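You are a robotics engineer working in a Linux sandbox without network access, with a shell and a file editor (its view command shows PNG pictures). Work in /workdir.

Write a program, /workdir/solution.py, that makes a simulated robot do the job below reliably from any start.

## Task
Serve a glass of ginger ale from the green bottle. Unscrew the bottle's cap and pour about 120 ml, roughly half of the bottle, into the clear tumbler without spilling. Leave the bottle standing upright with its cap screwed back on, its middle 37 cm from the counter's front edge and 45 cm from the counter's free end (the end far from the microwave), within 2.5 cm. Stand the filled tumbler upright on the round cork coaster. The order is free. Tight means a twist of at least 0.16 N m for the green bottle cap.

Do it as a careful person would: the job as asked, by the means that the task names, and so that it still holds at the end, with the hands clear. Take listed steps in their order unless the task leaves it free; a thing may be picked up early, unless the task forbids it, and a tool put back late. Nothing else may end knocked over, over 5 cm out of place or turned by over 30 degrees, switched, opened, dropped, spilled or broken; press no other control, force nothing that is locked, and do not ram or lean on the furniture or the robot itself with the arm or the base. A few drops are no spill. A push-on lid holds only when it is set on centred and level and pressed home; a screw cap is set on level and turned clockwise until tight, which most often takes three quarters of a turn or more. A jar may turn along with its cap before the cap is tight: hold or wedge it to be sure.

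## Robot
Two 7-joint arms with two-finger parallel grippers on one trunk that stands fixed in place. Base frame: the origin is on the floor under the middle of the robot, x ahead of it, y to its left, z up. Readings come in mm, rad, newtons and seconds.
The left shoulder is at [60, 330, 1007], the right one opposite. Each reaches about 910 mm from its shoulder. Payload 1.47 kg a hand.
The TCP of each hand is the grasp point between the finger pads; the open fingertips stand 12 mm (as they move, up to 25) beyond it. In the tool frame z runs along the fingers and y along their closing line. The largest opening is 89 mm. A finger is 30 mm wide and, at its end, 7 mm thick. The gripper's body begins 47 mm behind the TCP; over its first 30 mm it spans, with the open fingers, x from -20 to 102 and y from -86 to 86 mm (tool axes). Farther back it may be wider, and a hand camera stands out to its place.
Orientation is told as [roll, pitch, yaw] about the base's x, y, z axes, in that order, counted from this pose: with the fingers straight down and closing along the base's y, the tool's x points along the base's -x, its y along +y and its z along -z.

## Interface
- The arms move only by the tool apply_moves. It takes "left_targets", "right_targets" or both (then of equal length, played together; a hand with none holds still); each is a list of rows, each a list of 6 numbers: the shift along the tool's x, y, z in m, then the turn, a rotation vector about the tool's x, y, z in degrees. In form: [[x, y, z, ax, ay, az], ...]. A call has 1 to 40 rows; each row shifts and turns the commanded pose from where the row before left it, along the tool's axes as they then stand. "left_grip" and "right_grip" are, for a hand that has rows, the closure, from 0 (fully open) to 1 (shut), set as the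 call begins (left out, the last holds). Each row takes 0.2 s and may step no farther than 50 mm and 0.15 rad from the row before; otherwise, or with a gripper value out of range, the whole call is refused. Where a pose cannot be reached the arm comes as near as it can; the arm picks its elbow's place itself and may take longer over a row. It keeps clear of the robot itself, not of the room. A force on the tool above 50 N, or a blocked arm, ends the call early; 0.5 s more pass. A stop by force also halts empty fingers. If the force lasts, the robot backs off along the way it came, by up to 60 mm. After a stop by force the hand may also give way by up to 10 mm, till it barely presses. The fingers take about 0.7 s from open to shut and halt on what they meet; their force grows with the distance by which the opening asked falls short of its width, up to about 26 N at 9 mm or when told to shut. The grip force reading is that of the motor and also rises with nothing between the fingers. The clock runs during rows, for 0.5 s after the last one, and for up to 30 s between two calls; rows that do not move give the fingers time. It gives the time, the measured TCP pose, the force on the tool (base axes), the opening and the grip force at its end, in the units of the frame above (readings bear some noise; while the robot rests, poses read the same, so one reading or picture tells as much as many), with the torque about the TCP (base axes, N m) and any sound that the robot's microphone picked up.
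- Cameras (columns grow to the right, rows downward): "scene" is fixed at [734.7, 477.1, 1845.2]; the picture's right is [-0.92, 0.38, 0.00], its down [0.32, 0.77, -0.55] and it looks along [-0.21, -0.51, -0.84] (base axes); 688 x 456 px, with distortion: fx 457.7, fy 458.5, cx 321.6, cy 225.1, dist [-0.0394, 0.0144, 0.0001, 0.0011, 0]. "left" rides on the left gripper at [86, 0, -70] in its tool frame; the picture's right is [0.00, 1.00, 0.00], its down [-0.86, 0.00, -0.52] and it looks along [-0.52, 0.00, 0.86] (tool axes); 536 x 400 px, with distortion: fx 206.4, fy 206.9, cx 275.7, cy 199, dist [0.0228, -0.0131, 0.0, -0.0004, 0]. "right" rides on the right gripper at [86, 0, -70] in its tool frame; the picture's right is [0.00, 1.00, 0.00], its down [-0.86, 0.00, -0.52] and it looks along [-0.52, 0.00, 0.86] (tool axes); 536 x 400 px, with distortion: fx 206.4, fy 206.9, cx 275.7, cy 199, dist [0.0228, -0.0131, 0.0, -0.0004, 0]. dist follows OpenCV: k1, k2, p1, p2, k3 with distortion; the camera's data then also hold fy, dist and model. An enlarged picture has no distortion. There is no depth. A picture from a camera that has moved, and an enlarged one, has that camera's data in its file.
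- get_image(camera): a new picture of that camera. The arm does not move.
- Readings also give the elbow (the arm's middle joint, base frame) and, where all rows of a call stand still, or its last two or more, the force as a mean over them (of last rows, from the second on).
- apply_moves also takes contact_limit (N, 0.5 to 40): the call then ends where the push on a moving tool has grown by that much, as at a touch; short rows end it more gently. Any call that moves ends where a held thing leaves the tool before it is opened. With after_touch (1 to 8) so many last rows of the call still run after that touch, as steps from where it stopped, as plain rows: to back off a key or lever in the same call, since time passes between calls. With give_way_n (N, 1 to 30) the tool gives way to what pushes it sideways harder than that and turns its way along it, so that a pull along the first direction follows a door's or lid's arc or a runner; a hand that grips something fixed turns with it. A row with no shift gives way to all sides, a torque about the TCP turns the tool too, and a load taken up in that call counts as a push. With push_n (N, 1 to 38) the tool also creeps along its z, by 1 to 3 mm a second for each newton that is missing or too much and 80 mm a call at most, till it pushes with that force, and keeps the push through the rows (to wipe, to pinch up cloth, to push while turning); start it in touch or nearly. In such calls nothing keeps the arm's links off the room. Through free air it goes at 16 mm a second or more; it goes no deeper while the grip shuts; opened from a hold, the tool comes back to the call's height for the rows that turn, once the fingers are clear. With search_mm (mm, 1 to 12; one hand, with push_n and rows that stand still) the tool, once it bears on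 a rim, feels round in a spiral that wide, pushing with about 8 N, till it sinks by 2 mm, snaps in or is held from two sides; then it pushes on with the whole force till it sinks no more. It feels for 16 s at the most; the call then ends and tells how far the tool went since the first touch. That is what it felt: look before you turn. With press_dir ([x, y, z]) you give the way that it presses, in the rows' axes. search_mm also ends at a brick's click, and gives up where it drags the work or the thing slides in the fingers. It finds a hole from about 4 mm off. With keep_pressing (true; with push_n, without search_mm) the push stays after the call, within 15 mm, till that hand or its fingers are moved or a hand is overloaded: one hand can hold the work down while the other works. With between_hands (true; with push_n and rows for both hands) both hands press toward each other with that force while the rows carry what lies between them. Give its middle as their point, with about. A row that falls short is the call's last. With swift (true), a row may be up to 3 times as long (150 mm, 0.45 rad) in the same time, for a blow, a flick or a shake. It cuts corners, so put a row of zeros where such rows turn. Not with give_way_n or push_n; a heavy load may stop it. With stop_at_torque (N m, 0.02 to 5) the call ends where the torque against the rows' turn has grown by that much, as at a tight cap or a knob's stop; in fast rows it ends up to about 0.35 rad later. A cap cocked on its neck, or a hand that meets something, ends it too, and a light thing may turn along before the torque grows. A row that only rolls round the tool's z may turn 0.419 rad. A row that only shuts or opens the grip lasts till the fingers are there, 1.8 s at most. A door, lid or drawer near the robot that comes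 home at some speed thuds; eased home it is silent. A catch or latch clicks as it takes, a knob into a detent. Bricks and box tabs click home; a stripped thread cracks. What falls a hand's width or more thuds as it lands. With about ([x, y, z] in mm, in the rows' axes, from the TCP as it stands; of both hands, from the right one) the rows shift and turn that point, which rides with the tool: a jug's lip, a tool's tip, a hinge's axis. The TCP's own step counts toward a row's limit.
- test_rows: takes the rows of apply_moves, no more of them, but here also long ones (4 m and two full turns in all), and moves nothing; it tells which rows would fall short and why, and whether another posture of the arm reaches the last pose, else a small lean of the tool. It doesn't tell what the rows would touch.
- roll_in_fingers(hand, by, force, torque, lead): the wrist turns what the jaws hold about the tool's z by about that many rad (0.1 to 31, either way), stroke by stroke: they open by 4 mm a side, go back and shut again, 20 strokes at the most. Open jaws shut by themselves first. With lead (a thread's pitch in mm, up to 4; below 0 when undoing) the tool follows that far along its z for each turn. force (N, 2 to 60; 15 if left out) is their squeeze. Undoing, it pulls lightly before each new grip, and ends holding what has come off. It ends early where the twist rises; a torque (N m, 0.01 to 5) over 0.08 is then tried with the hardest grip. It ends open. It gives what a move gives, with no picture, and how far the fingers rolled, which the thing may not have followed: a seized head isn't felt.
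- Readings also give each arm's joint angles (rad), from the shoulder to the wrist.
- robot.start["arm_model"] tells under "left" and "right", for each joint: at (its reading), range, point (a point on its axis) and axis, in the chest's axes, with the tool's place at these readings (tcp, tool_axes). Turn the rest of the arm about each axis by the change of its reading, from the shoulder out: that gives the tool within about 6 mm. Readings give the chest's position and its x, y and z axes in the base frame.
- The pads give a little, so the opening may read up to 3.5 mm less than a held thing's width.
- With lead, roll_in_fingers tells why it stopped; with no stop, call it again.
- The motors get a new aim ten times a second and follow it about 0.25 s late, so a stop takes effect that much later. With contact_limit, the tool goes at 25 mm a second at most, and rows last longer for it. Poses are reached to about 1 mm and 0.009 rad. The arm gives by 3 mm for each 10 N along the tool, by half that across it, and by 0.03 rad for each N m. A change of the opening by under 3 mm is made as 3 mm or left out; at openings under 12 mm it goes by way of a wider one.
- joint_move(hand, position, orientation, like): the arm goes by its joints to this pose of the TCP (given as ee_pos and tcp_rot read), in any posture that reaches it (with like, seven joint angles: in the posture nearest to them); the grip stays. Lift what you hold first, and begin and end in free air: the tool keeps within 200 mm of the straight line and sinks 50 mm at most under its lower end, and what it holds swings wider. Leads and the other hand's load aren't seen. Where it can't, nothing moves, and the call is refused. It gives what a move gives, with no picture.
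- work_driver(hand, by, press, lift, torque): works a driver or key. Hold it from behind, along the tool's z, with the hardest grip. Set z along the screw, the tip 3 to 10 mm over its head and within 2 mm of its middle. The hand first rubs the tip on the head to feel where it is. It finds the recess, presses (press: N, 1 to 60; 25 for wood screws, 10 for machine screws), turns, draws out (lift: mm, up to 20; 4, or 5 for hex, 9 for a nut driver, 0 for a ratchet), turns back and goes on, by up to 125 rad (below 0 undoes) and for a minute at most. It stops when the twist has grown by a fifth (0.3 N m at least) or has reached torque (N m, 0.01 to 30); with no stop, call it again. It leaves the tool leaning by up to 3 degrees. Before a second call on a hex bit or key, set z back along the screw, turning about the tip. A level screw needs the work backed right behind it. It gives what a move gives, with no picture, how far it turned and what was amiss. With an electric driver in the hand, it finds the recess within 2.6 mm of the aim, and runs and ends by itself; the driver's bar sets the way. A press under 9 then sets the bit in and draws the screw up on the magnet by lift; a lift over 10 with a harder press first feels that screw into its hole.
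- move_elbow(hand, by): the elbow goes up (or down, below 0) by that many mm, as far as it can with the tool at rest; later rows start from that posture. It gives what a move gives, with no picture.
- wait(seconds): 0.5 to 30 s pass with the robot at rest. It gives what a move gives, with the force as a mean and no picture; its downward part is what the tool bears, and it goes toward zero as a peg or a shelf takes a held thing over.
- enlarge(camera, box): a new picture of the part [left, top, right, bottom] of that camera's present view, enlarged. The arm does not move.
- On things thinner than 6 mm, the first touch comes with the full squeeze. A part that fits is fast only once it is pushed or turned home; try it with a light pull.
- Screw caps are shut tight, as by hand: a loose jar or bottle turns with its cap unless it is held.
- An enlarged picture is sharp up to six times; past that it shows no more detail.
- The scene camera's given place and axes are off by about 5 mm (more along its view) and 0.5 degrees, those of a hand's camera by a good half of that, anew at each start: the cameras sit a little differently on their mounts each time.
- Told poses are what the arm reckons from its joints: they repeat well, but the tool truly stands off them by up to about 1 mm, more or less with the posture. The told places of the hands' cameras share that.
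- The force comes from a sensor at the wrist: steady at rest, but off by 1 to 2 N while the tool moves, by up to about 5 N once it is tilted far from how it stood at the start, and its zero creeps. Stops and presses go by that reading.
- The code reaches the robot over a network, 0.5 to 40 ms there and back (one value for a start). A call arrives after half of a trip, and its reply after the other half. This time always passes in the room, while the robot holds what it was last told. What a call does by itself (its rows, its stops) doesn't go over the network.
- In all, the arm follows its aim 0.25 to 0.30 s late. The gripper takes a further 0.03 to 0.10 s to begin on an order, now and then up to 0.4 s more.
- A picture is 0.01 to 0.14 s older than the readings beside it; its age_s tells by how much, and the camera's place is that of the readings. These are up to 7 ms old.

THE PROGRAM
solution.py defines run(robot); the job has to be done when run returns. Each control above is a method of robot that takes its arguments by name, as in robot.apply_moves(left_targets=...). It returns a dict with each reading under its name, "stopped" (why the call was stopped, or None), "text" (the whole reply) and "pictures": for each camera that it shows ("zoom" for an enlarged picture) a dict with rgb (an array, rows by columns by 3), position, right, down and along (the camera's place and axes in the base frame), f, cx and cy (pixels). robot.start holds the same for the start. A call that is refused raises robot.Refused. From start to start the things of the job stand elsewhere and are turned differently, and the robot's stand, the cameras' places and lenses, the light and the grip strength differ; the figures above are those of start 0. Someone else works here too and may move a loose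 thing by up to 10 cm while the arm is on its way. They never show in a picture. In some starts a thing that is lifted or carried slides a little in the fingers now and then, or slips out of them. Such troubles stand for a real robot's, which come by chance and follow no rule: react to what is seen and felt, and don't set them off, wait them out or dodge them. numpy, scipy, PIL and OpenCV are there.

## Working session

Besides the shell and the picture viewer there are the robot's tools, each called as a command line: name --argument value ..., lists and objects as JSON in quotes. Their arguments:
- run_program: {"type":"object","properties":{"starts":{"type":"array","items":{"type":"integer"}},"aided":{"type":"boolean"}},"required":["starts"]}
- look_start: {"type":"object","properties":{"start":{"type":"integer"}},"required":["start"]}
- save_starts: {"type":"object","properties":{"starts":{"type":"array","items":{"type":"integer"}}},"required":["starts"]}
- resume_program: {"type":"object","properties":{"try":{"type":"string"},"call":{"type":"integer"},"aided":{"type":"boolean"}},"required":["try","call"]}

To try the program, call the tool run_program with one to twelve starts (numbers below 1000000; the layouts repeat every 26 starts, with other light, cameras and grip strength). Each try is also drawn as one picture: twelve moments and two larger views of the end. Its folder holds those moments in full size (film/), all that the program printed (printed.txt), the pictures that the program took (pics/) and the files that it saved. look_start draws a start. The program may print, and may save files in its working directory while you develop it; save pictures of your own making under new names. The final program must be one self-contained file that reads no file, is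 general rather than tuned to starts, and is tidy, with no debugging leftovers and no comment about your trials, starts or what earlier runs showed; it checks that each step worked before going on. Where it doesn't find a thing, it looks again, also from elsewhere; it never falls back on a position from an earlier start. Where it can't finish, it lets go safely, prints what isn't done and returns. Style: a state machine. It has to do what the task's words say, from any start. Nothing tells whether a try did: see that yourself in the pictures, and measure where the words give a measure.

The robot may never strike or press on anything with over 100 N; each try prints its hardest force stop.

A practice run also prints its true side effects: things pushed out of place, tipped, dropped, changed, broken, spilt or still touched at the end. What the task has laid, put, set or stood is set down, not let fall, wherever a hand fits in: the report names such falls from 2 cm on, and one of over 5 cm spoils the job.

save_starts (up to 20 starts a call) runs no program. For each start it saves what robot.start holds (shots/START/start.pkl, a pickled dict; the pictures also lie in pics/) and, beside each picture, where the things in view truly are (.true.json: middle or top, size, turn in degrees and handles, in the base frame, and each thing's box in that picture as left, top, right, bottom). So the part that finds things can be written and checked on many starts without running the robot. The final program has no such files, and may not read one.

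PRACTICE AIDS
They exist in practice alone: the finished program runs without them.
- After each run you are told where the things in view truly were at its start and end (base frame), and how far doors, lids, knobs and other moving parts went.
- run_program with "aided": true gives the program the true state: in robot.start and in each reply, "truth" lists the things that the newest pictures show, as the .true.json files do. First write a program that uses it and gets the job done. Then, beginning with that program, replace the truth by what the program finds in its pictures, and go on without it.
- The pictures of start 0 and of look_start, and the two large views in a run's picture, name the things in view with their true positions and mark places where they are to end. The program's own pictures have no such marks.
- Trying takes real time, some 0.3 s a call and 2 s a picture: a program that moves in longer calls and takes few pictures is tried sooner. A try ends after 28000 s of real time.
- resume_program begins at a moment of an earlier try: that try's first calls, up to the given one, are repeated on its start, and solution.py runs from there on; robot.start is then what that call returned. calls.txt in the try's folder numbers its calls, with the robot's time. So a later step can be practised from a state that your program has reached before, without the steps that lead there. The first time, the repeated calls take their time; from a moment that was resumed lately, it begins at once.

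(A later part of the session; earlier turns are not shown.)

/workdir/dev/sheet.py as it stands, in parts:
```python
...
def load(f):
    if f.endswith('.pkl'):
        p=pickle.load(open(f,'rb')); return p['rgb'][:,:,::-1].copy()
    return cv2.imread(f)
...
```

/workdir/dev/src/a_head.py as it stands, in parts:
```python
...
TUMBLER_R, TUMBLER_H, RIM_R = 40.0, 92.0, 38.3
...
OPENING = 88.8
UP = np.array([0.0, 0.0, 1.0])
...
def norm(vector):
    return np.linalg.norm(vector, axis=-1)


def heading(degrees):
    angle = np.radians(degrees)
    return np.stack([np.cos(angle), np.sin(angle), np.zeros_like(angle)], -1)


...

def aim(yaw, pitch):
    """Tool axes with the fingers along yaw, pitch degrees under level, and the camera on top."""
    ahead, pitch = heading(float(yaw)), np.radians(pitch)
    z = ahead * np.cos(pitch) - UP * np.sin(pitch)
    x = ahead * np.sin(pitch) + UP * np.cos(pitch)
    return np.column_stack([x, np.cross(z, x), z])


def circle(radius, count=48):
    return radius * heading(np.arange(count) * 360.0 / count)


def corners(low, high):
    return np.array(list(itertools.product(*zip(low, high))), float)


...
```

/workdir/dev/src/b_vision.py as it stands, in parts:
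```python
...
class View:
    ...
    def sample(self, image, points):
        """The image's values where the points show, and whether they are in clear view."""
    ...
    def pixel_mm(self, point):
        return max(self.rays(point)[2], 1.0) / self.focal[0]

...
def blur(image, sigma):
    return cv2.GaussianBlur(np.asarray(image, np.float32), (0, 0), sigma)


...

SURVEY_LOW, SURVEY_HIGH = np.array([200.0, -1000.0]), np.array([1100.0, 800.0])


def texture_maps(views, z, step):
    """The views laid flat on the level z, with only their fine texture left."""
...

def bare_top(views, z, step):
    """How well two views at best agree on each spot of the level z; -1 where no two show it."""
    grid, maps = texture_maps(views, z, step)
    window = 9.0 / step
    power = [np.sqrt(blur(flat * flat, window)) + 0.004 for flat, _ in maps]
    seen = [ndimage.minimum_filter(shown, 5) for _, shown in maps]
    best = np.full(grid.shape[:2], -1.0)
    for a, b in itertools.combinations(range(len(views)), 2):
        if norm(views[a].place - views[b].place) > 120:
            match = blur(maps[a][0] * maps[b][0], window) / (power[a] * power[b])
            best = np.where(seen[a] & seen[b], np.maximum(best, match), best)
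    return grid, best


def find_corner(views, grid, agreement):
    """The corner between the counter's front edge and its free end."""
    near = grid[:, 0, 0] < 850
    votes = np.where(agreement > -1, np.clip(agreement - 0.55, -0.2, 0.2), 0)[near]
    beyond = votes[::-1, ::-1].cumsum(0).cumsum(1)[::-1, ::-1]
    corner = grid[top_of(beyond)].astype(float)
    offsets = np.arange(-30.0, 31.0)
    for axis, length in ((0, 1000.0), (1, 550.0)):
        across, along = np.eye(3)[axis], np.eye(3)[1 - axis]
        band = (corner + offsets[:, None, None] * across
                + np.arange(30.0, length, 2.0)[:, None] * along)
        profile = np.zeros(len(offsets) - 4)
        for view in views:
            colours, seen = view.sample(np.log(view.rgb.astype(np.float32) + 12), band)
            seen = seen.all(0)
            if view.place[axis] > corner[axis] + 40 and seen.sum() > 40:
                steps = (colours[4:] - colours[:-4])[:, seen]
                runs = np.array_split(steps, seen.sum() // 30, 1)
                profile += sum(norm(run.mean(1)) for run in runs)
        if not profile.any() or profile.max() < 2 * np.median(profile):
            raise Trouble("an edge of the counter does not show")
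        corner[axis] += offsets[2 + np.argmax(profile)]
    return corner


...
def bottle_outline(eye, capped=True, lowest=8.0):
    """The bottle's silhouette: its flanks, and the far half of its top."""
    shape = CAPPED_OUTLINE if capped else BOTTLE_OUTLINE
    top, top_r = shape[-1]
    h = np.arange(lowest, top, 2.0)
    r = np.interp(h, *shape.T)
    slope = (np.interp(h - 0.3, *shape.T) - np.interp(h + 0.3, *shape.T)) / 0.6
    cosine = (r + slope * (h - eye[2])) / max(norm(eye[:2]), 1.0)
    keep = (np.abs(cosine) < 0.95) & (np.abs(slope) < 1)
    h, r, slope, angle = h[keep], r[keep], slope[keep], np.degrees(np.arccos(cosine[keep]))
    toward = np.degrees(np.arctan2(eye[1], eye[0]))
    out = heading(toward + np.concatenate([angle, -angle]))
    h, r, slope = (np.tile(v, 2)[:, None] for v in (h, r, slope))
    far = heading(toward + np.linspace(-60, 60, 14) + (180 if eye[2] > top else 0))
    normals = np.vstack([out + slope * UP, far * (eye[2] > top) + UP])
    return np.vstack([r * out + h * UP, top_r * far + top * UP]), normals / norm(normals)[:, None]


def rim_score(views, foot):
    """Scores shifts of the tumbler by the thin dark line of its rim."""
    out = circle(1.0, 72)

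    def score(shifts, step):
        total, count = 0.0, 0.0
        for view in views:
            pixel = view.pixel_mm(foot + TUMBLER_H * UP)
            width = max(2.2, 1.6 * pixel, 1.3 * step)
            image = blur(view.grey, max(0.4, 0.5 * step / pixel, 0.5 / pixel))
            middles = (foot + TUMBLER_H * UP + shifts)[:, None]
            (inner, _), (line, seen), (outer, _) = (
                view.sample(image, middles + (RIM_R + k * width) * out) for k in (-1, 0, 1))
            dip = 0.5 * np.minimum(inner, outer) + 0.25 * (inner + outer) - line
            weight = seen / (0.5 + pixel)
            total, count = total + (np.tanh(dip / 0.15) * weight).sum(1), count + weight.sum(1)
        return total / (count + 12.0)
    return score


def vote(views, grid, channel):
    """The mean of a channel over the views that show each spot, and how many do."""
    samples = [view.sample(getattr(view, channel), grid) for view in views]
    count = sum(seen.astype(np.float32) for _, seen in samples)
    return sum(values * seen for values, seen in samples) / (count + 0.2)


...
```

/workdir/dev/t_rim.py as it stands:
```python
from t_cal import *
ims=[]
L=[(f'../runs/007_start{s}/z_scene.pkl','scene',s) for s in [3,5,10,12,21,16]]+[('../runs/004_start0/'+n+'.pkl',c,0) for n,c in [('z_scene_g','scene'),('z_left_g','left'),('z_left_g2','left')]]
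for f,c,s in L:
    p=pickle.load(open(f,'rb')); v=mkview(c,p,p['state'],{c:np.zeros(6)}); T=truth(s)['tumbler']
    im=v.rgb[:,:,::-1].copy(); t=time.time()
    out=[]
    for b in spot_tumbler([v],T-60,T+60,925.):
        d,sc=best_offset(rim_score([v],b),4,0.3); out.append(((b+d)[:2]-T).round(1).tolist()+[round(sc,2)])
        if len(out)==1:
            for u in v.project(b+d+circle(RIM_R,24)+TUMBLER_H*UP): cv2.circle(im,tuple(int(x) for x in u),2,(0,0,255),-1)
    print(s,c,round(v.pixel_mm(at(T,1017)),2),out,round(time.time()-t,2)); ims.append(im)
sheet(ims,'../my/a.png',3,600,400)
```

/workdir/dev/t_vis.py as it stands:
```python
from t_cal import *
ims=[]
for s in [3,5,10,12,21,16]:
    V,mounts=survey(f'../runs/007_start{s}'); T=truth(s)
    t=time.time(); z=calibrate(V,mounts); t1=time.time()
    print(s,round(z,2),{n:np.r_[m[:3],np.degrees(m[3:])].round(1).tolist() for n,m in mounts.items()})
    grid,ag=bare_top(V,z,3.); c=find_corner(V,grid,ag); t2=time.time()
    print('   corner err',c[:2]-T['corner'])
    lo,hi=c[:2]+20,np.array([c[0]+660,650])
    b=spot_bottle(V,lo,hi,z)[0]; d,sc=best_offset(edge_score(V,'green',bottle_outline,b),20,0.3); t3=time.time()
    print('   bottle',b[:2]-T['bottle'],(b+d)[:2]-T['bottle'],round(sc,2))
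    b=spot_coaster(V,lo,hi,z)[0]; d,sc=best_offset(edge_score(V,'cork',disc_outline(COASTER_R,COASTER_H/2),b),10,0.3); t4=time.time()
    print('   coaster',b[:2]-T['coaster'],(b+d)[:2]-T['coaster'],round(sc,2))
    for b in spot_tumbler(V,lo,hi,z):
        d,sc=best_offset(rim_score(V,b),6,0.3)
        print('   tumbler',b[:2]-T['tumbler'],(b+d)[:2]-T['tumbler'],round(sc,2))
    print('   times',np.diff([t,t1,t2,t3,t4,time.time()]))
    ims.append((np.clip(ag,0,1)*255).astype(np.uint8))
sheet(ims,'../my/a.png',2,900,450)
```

View /workdir/my/a.png

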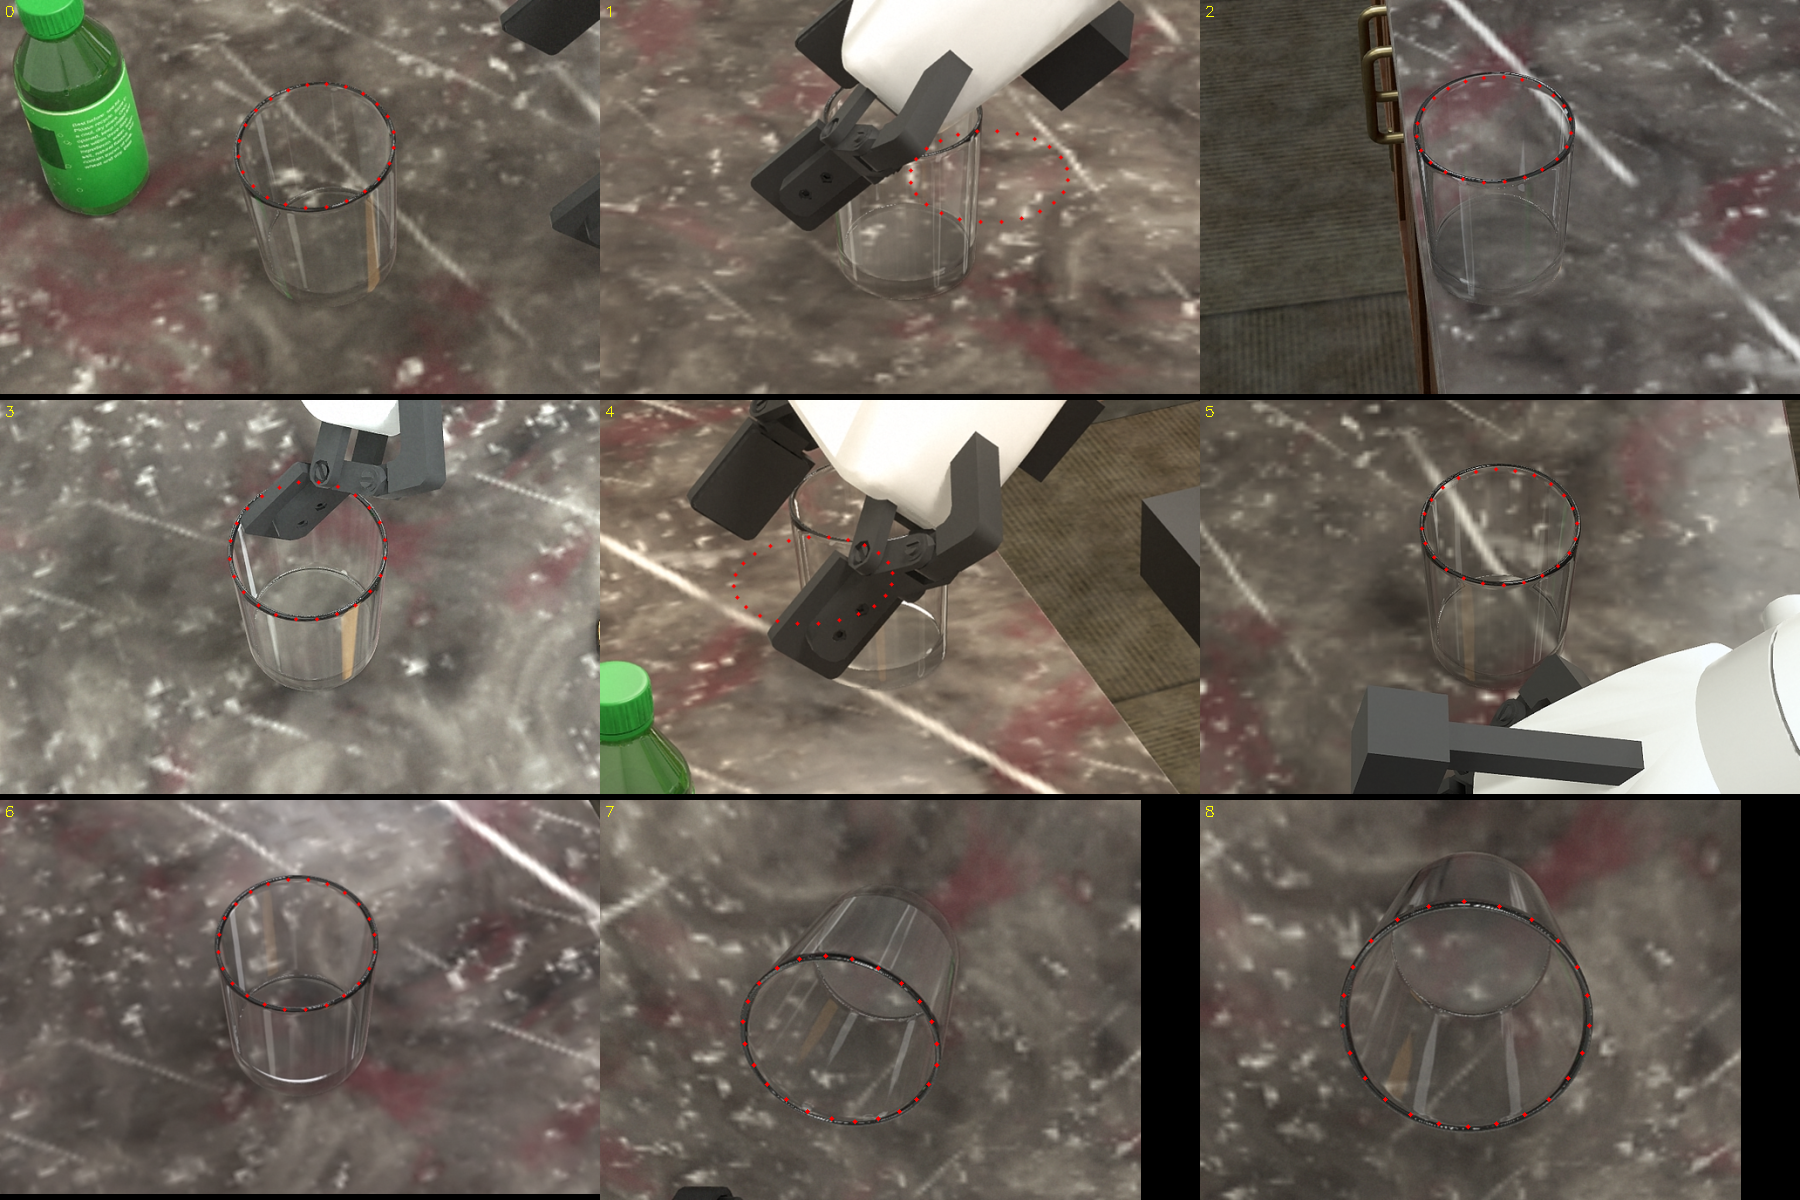

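```bash
cd /workdir/dev; python3 - <<'E'
s=open('src/b_vision.py').read()
a=s.index('def rim_score'); b=s.index('def vote')
s=s[:a]+'''def rim_score(views, foot):
    """Scores shifts of the tumbler by the thin dark line of its rim."""
    rim = foot + TUMBLER_H * UP + circle(RIM_R, 72)

    def score(shifts, step):
        total, count = 0.0, 0.0
        for view in views:
            pixel = view.pixel_mm(rim.mean(0))
            across = unit(np.cross(np.cross(UP, circle(1.0, 72)), rim - view.place))
            across *= max(2.3, 1.6 * pixel, 1.3 * step)
            image = blur(view.grey, max(0.4, 0.5 * step / pixel, 0.5 / pixel))
            (inner, _), (line, seen), (outer, _) = (
                view.sample(image, rim + shifts[:, None] + k * across) for k in (-1, 0, 1))
            dip = 0.25 * np.minimum(inner, outer) + 0.375 * (inner + outer) - line
            weight = seen / (0.5 + pixel)
            total, count = total + (np.tanh(dip / 0.15) * weight).sum(1), count + weight.sum(1)
        return total / (count + 12.0)
    return score


'''+s[b:]
s=s.replace("top_r * far + top * UP]), normals / norm(normals)[:, None]","top_r * far + top * UP]), unit(normals)")
a=s.index('def bare_top'); b=s.index('def find_corner')
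s=s[:a]+'''def bare_top(views, z, step):
    """How well two views at best agree on each spot of the level z; -1 where no two show it."""
    grid, maps = texture_maps(views, z, step)
    window = 8.0 / step
    power = [np.sqrt(blur(flat * flat, window)) + 0.004 for flat, _ in maps]
    seen = [ndimage.minimum_filter(shown, 5) for _, shown in maps]
    usual = []
    for view, shown in zip(views, seen):
        colour = blur(view.sample(np.log(view.rgb.astype(np.float32) + 12), grid)[0], 1.0)
        middle = colour[shown & (grid[..., 0] > 400) & (np.abs(grid[..., 1]) < 400)]
        colour -= np.median(middle, 0) if len(middle) else 0
        usual.append((np.ptp(colour, axis=2) < 0.5) & (np.abs(colour.mean(2)) < 0.85))
    best = np.full(grid.shape[:2], -1.0)
    for a, b in itertools.combinations(range(len(views)), 2):
        if norm(views[a].place - views[b].place) > 120:
            match = blur(maps[a][0] * maps[b][0], window) / (power[a] * power[b])
            best = np.where(seen[a] & seen[b], np.maximum(best, match * usual[a] * usual[b]), best)
    return grid, best


'''+s[b:]
open('src/b_vision.py','w').write(s)
s=open('src/a_head.py').read()
s=s.replace('''def heading(degrees)''','''def unit(vector):
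    return vector / norm(vector)[..., None]


def heading(degrees)''')
a=s.index('def aim('); b=s.index('def circle')
s=s[:a]+'''def bearing(vector):
    return np.degrees(np.arctan2(vector[..., 1], vector[..., 0]))


def aim(yaw, pitch):
    """Tool axes with the fingers along yaw, pitch degrees under level, and the camera on top."""
    ahead, pitch = heading(yaw), np.radians(pitch)[..., None]
    z = ahead * np.cos(pitch) - UP * np.sin(pitch)
    x = ahead * np.sin(pitch) + UP * np.cos(pitch)
    return np.stack([x, np.cross(z, x), z], -1)


'''+s[b:]
a=s.index('def corners(')
s=s[:a]+'''def box_points(low, high, spacing):
    """A lattice of points that fills a box."""
    ticks = [np.linspace(a, b, int(abs(b - a) // spacing) + 2) for a, b in zip(low, high)]
    return np.array(list(itertools.product(*ticks)))


def fingertip(width):
    """How far the fingertips stand beyond the TCP at this opening."""
    return np.sqrt(55.0 ** 2 - (35.5 - (OPENING - width) / 2) ** 2) - 30.0


def hand_boxes(width):
    """Boxes in tool axes that hold the gripper at this opening; the last one is its camera."""
    half, tip = width / 2, fingertip(width)
    boxes = [((-22, -52, -90), (22, 52, -47)), ((-34, -52, -150), (34, 52, -90)),
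             ((-55, -22, -122), (-30, 22, -83))]
    for s in (-1, 1):
        boxes += [((-16, s * half, tip - 42), (16, s * (half + 13), tip)),
                  ((-16, s * half, tip - 58), (16, s * (half + 26), tip - 42)),
                  ((-16, s * half, tip - 85), (16, s * (half + 42), tip - 58))]
    return boxes + [((72, -17, -100), (106, 17, -62))]
'''
open('src/a_head.py','w').write(s)
s=open('t_cal.py').read()
s=s.replace('''        for lo,hi in hand_boxes(state[h+'_width']):
            g=np.stack(np.meshgrid(*[np.linspace(a-2,b+2,4) for a,b in zip(lo,hi)]),-1).reshape(-1,3)
''','''        for lo,hi in hand_boxes(state[h+'_width'])[:-1]:
            g=box_points(np.minimum(lo,hi)-2,np.maximum(lo,hi)+2,20)
''')
open('t_cal.py','w').write(s)
E
python3 t_rim.py; python3 t_vis.py | grep -E "corner|tumbler"
```

```text
3 scene 0.43 [[-11.0, 4.5, np.float64(0.44)], [-54.4, -10.5, np.float64(0.07)], [-42.0, 11.2, np.float64(0.08)]] 0.09
5 scene 0.44 [[-53.3, 43.4, np.float64(0.13)], [-56.6, 29.8, np.float64(0.12)], [-62.2, 59.4, np.float64(0.12)]] 0.08
10 scene 0.43 [[-2.2, 0.9, np.float64(0.48)], [39.6, -44.7, np.float64(0.09)], [-47.3, 37.7, np.float64(0.13)]] 0.07
12 scene 0.43 [[-5.6, 0.8, np.float64(0.69)], [49.8, -39.0, np.float64(0.11)], [17.6, 42.6, np.float64(0.06)]] 0.07
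21 scene 0.44 [[59.3, 30.4, np.float64(0.21)], [53.8, -10.0, np.float64(0.1)], [49.4, -47.8, np.float64(0.21)]] 0.07
16 scene 0.43 [[-1.0, -9.8, np.float64(0.39)], [55.1, 9.2, np.float64(0.08)], [-35.2, -2.3, np.float64(0.13)]] 0.07
0 scene 0.42 [[0.0, -1.6, np.float64(0.67)], [46.0, 22.3, np.float64(0.11)], [56.1, 20.6, np.float64(0.04)]] 0.07
0 left 0.4 [[-3.5, 0.2, np.float64(0.67)], [4.3, -34.3, np.float64(0.12)], [-24.5, -35.6, np.float64(0.07)]] 0.06
0 left 0.32 [[-3.2, -0.1, np.float64(0.83)], [22.0, 29.2, np.float64(0.05)], [-6.7, -58.5, np.float64(0.14)]] 0.07
   corner err [4. 1.]
   tumbler [-2.  2.] [-1.77  1.4 ] 0.37
   tumbler [-245.    63.5] [-245.82   63.5 ] 0.14
   tumbler [-129.5  189.5] [-130.33  189.65] 0.03
   corner err [5. 3.]
   tumbler [ 0.  -0.5] [-0.6  0.7] 0.28
   tumbler [-64.5 253. ] [-64.5  253.22] 0.11
   tumbler [ -43.5 -216.5] [ -41.7  -216.27] 0.02
   corner err [4. 1.]
   tumbler [186.5 297. ] [187.1 297. ] 0.16
   tumbler [-1.   1.5] [0.2 2.7] 0.11
   tumbler [ 207.5 -115.5] [ 206.9 -116.1] 0.02
   corner err [3. 0.]
   tumbler [-1. -1.] [-0.77 -0.4 ] 0.41
   tumbler [  -2.5 -461.5] [  -3.1 -460.9] 0.02
   tumbler [267.5 276.5] [267.73 276.05] 0.15
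   corner err [ 5. -2.]
   tumbler [ 0.5 -2. ] [-0.1  -1.62] 0.33
   tumbler [ 74.  206.5] [ 74.38 206.72] 0.02
   tumbler [152.  257.5] [153.2  257.88] 0.02
   corner err [6. 2.]
   tumbler [ 0.  -0.5] [-0.6   0.32] 0.46
   tumbler [444.  362.5] [445.05 361.52] 0.11
   tumbler [ 82.5 232. ] [ 83.92 232.6 ] 0.03
```

View /workdir/my/a.png

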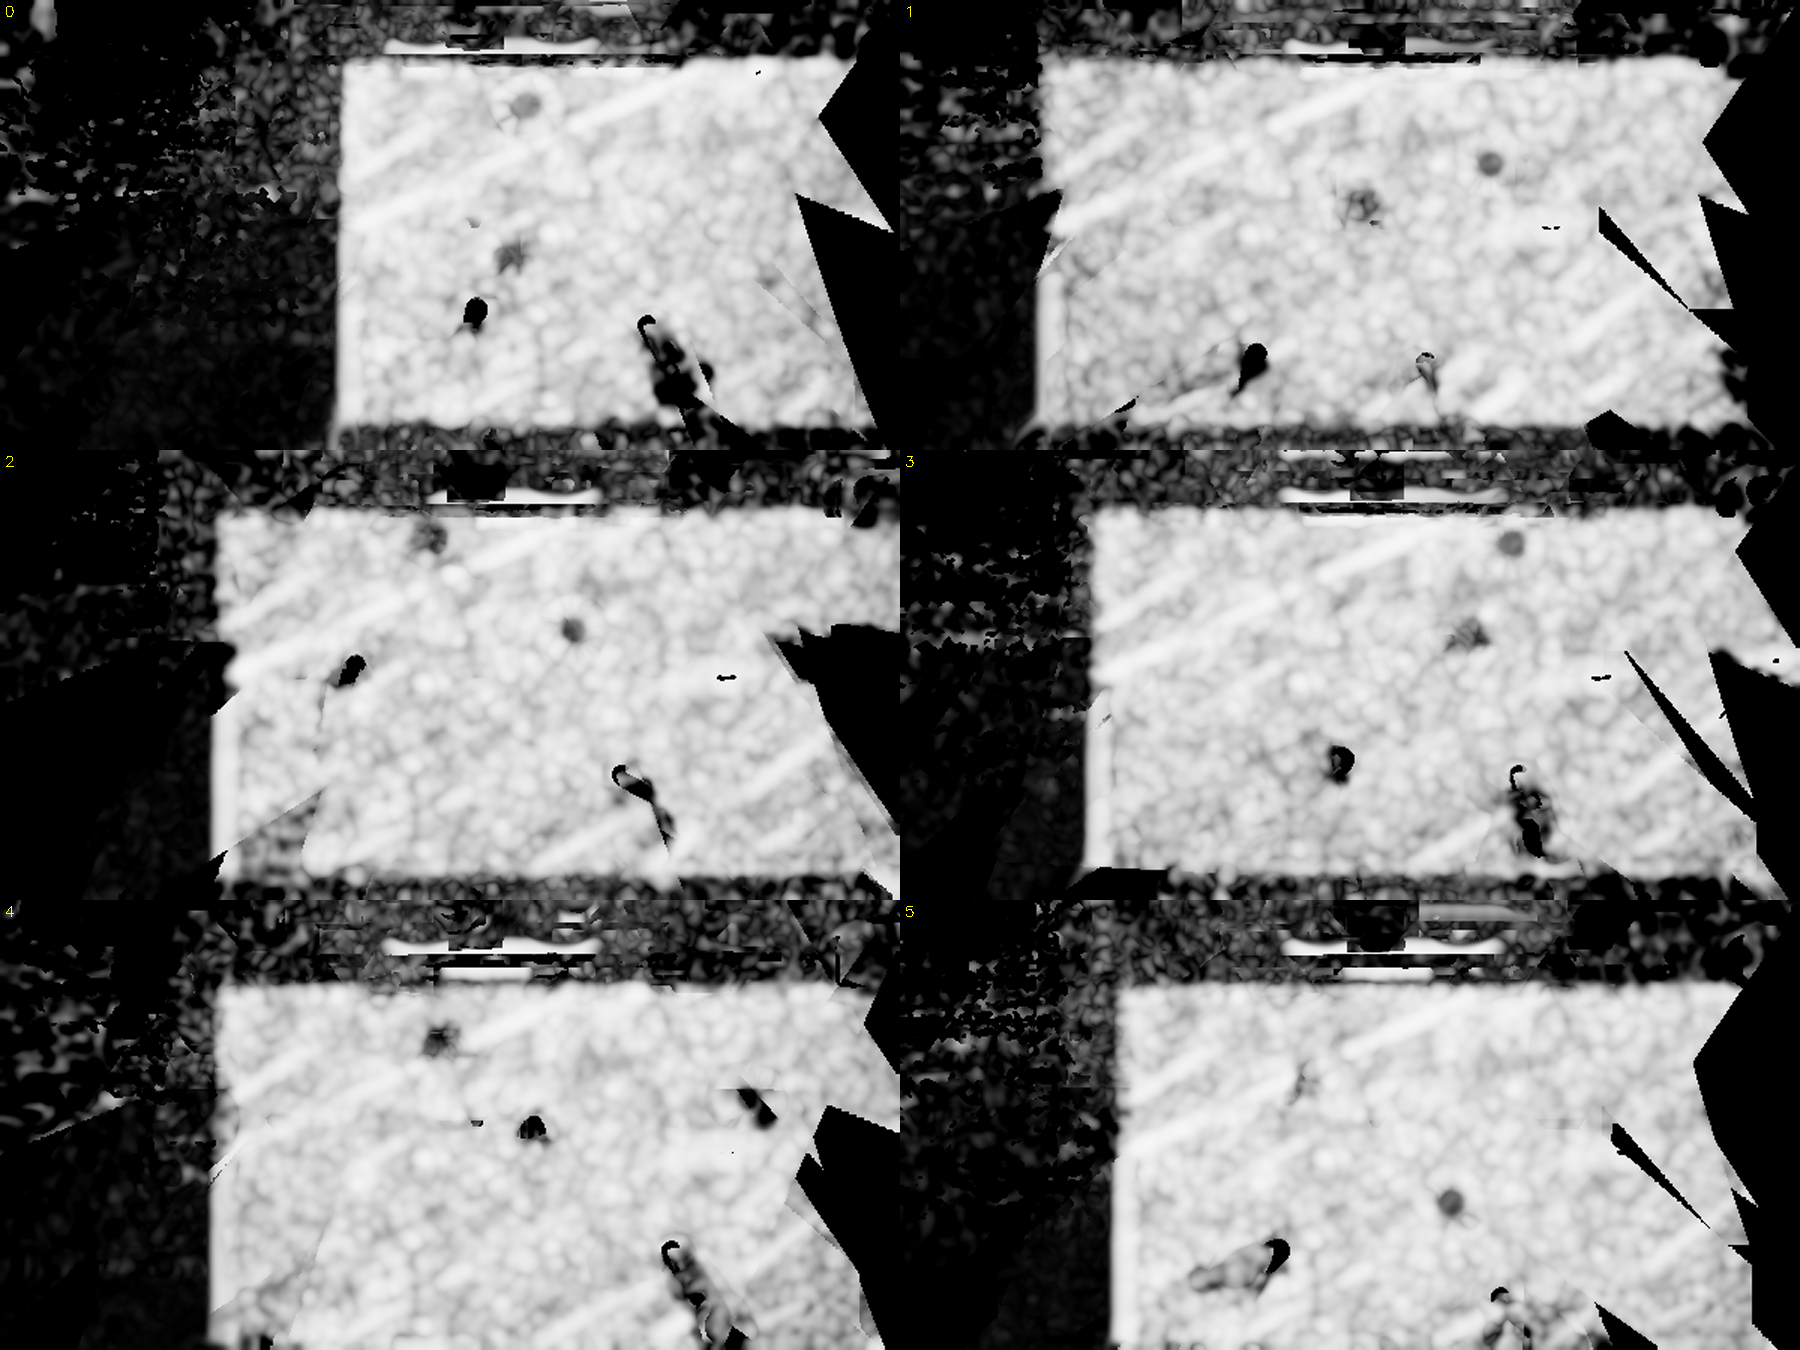

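```bash
cd /workdir/dev; python3 - <<'E'
s=open('src/b_vision.py').read()
a=s.index('def bare_top'); b=s.index('def find_corner')
s=s[:a]+'''def bare_top(views, z):
    """For each view, how well another one bears out its texture on the level z (-1: unseen)."""
    grid, maps = texture_maps(views, z, MAP_STEP)
    flats = [np.tanh(flat / 0.06) for flat, _ in maps]
    window = 8.0 / MAP_STEP
    power = [np.sqrt(blur(flat * flat, window)) + 0.02 for flat in flats]
    seen = [ndimage.minimum_filter(shown, 7) for _, shown in maps]
    agreement = np.full((len(views),) + grid.shape[:2], -1.0, np.float32)
    for a, b in itertools.combinations(range(len(views)), 2):
        if norm(views[a].place - views[b].place) > 120:
            match = blur(flats[a] * flats[b], window) / (power[a] * power[b])
            match = np.where(seen[a] & seen[b], np.maximum(match, 0), -1)
            agreement[[a, b]] = np.maximum(agreement[[a, b]], match)
    return grid, agreement


def find_clutter(views, grid, agreement, corner):
    """The spots of the counter where something stands in front of its top in all views."""
    on_top = ((grid[..., :2] > corner[:2] + 8).all(-1)
              & (grid[..., 0] < corner[0] + COUNTER_DEPTH - 10))
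    hidden, count = 0.3, 0.3
    for view, agrees in zip(views, agreement):
        eye = view.place
        for h in (5.0, 30.0, 55.0, 80.0):
            behind = eye + (grid + h * UP - eye) * (eye[2] - corner[2]) / (eye[2] - corner[2] - h)
            cells = np.moveaxis((behind[..., :2] - SURVEY_LOW) / MAP_STEP, -1, 0)
            value = ndimage.map_coordinates(np.where(on_top, agrees, -1), cells, order=0, cval=-1)
            hidden, count = hidden + ((value >= 0) & (value < 0.55)), count + (value >= 0)
    return ndimage.binary_opening((hidden > 0.72 * count) & on_top, np.ones((5, 5)))


'''+s[b:]
s=s.replace("SURVEY_LOW, SURVEY_HIGH = np.array([200.0, -1000.0]), np.array([1100.0, 800.0])","SURVEY_LOW, SURVEY_HIGH = np.array([200.0, -1000.0]), np.array([1100.0, 800.0])\nMAP_STEP = 3.0")
s=s.replace('''    votes = np.where(agreement > -1, np.clip(agreement - 0.55, -0.2, 0.2), 0)[near]
''','''    best = agreement.max(0)
    votes = np.where(best >= 0, np.clip(best - 0.5, -0.2, 0.2), 0)[near]
''')
open('src/b_vision.py','w').write(s)
s=open('t_vis.py').read()
s=s.replace("bare_top(V,z,3.); c=find_corner(V,grid,ag);","bare_top(V,z); c=find_corner(V,grid,ag); cl=find_clutter(V,grid,ag,c);")
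s=s.replace("    ims.append((np.clip(ag,0,1)*255).astype(np.uint8))","""    im=cv2.cvtColor((np.clip(ag.max(0),0,1)*255).astype(np.uint8),cv2.COLOR_GRAY2BGR); im[cl]=(0,0,255)
    tt=pickle.load(open(f'../runs/007_start{s}/v3_left.pkl','rb'))['truth']
    for k,t in tt.items():
        if 'centre' in t and t['centre'][2]>925: cv2.circle(im,tuple(int(x) for x in ((np.array(t['centre'][:2])-SURVEY_LOW)/3)[::-1]),9,(0,200,0),1)
    ims.append(im)""")
open('t_vis.py','w').write(s)
E
python3 t_vis.py | grep -E "corner|times"
```

```text
   corner err [4. 1.]
   times [1.41 0.79 0.42 0.15 0.92]
   corner err [5. 3.]
   times [1.39 0.77 0.51 0.17 1.19]
   corner err [3. 1.]
   times [1.28 0.73 0.45 0.16 1.08]
   corner err [3. 0.]
   times [1.34 0.72 0.48 0.16 1.12]
   corner err [ 5. -2.]
   times [1.41 0.77 0.49 0.27 1.12]
   corner err [6. 2.]
   times [1.37 0.83 0.49 0.16 1.21]
```

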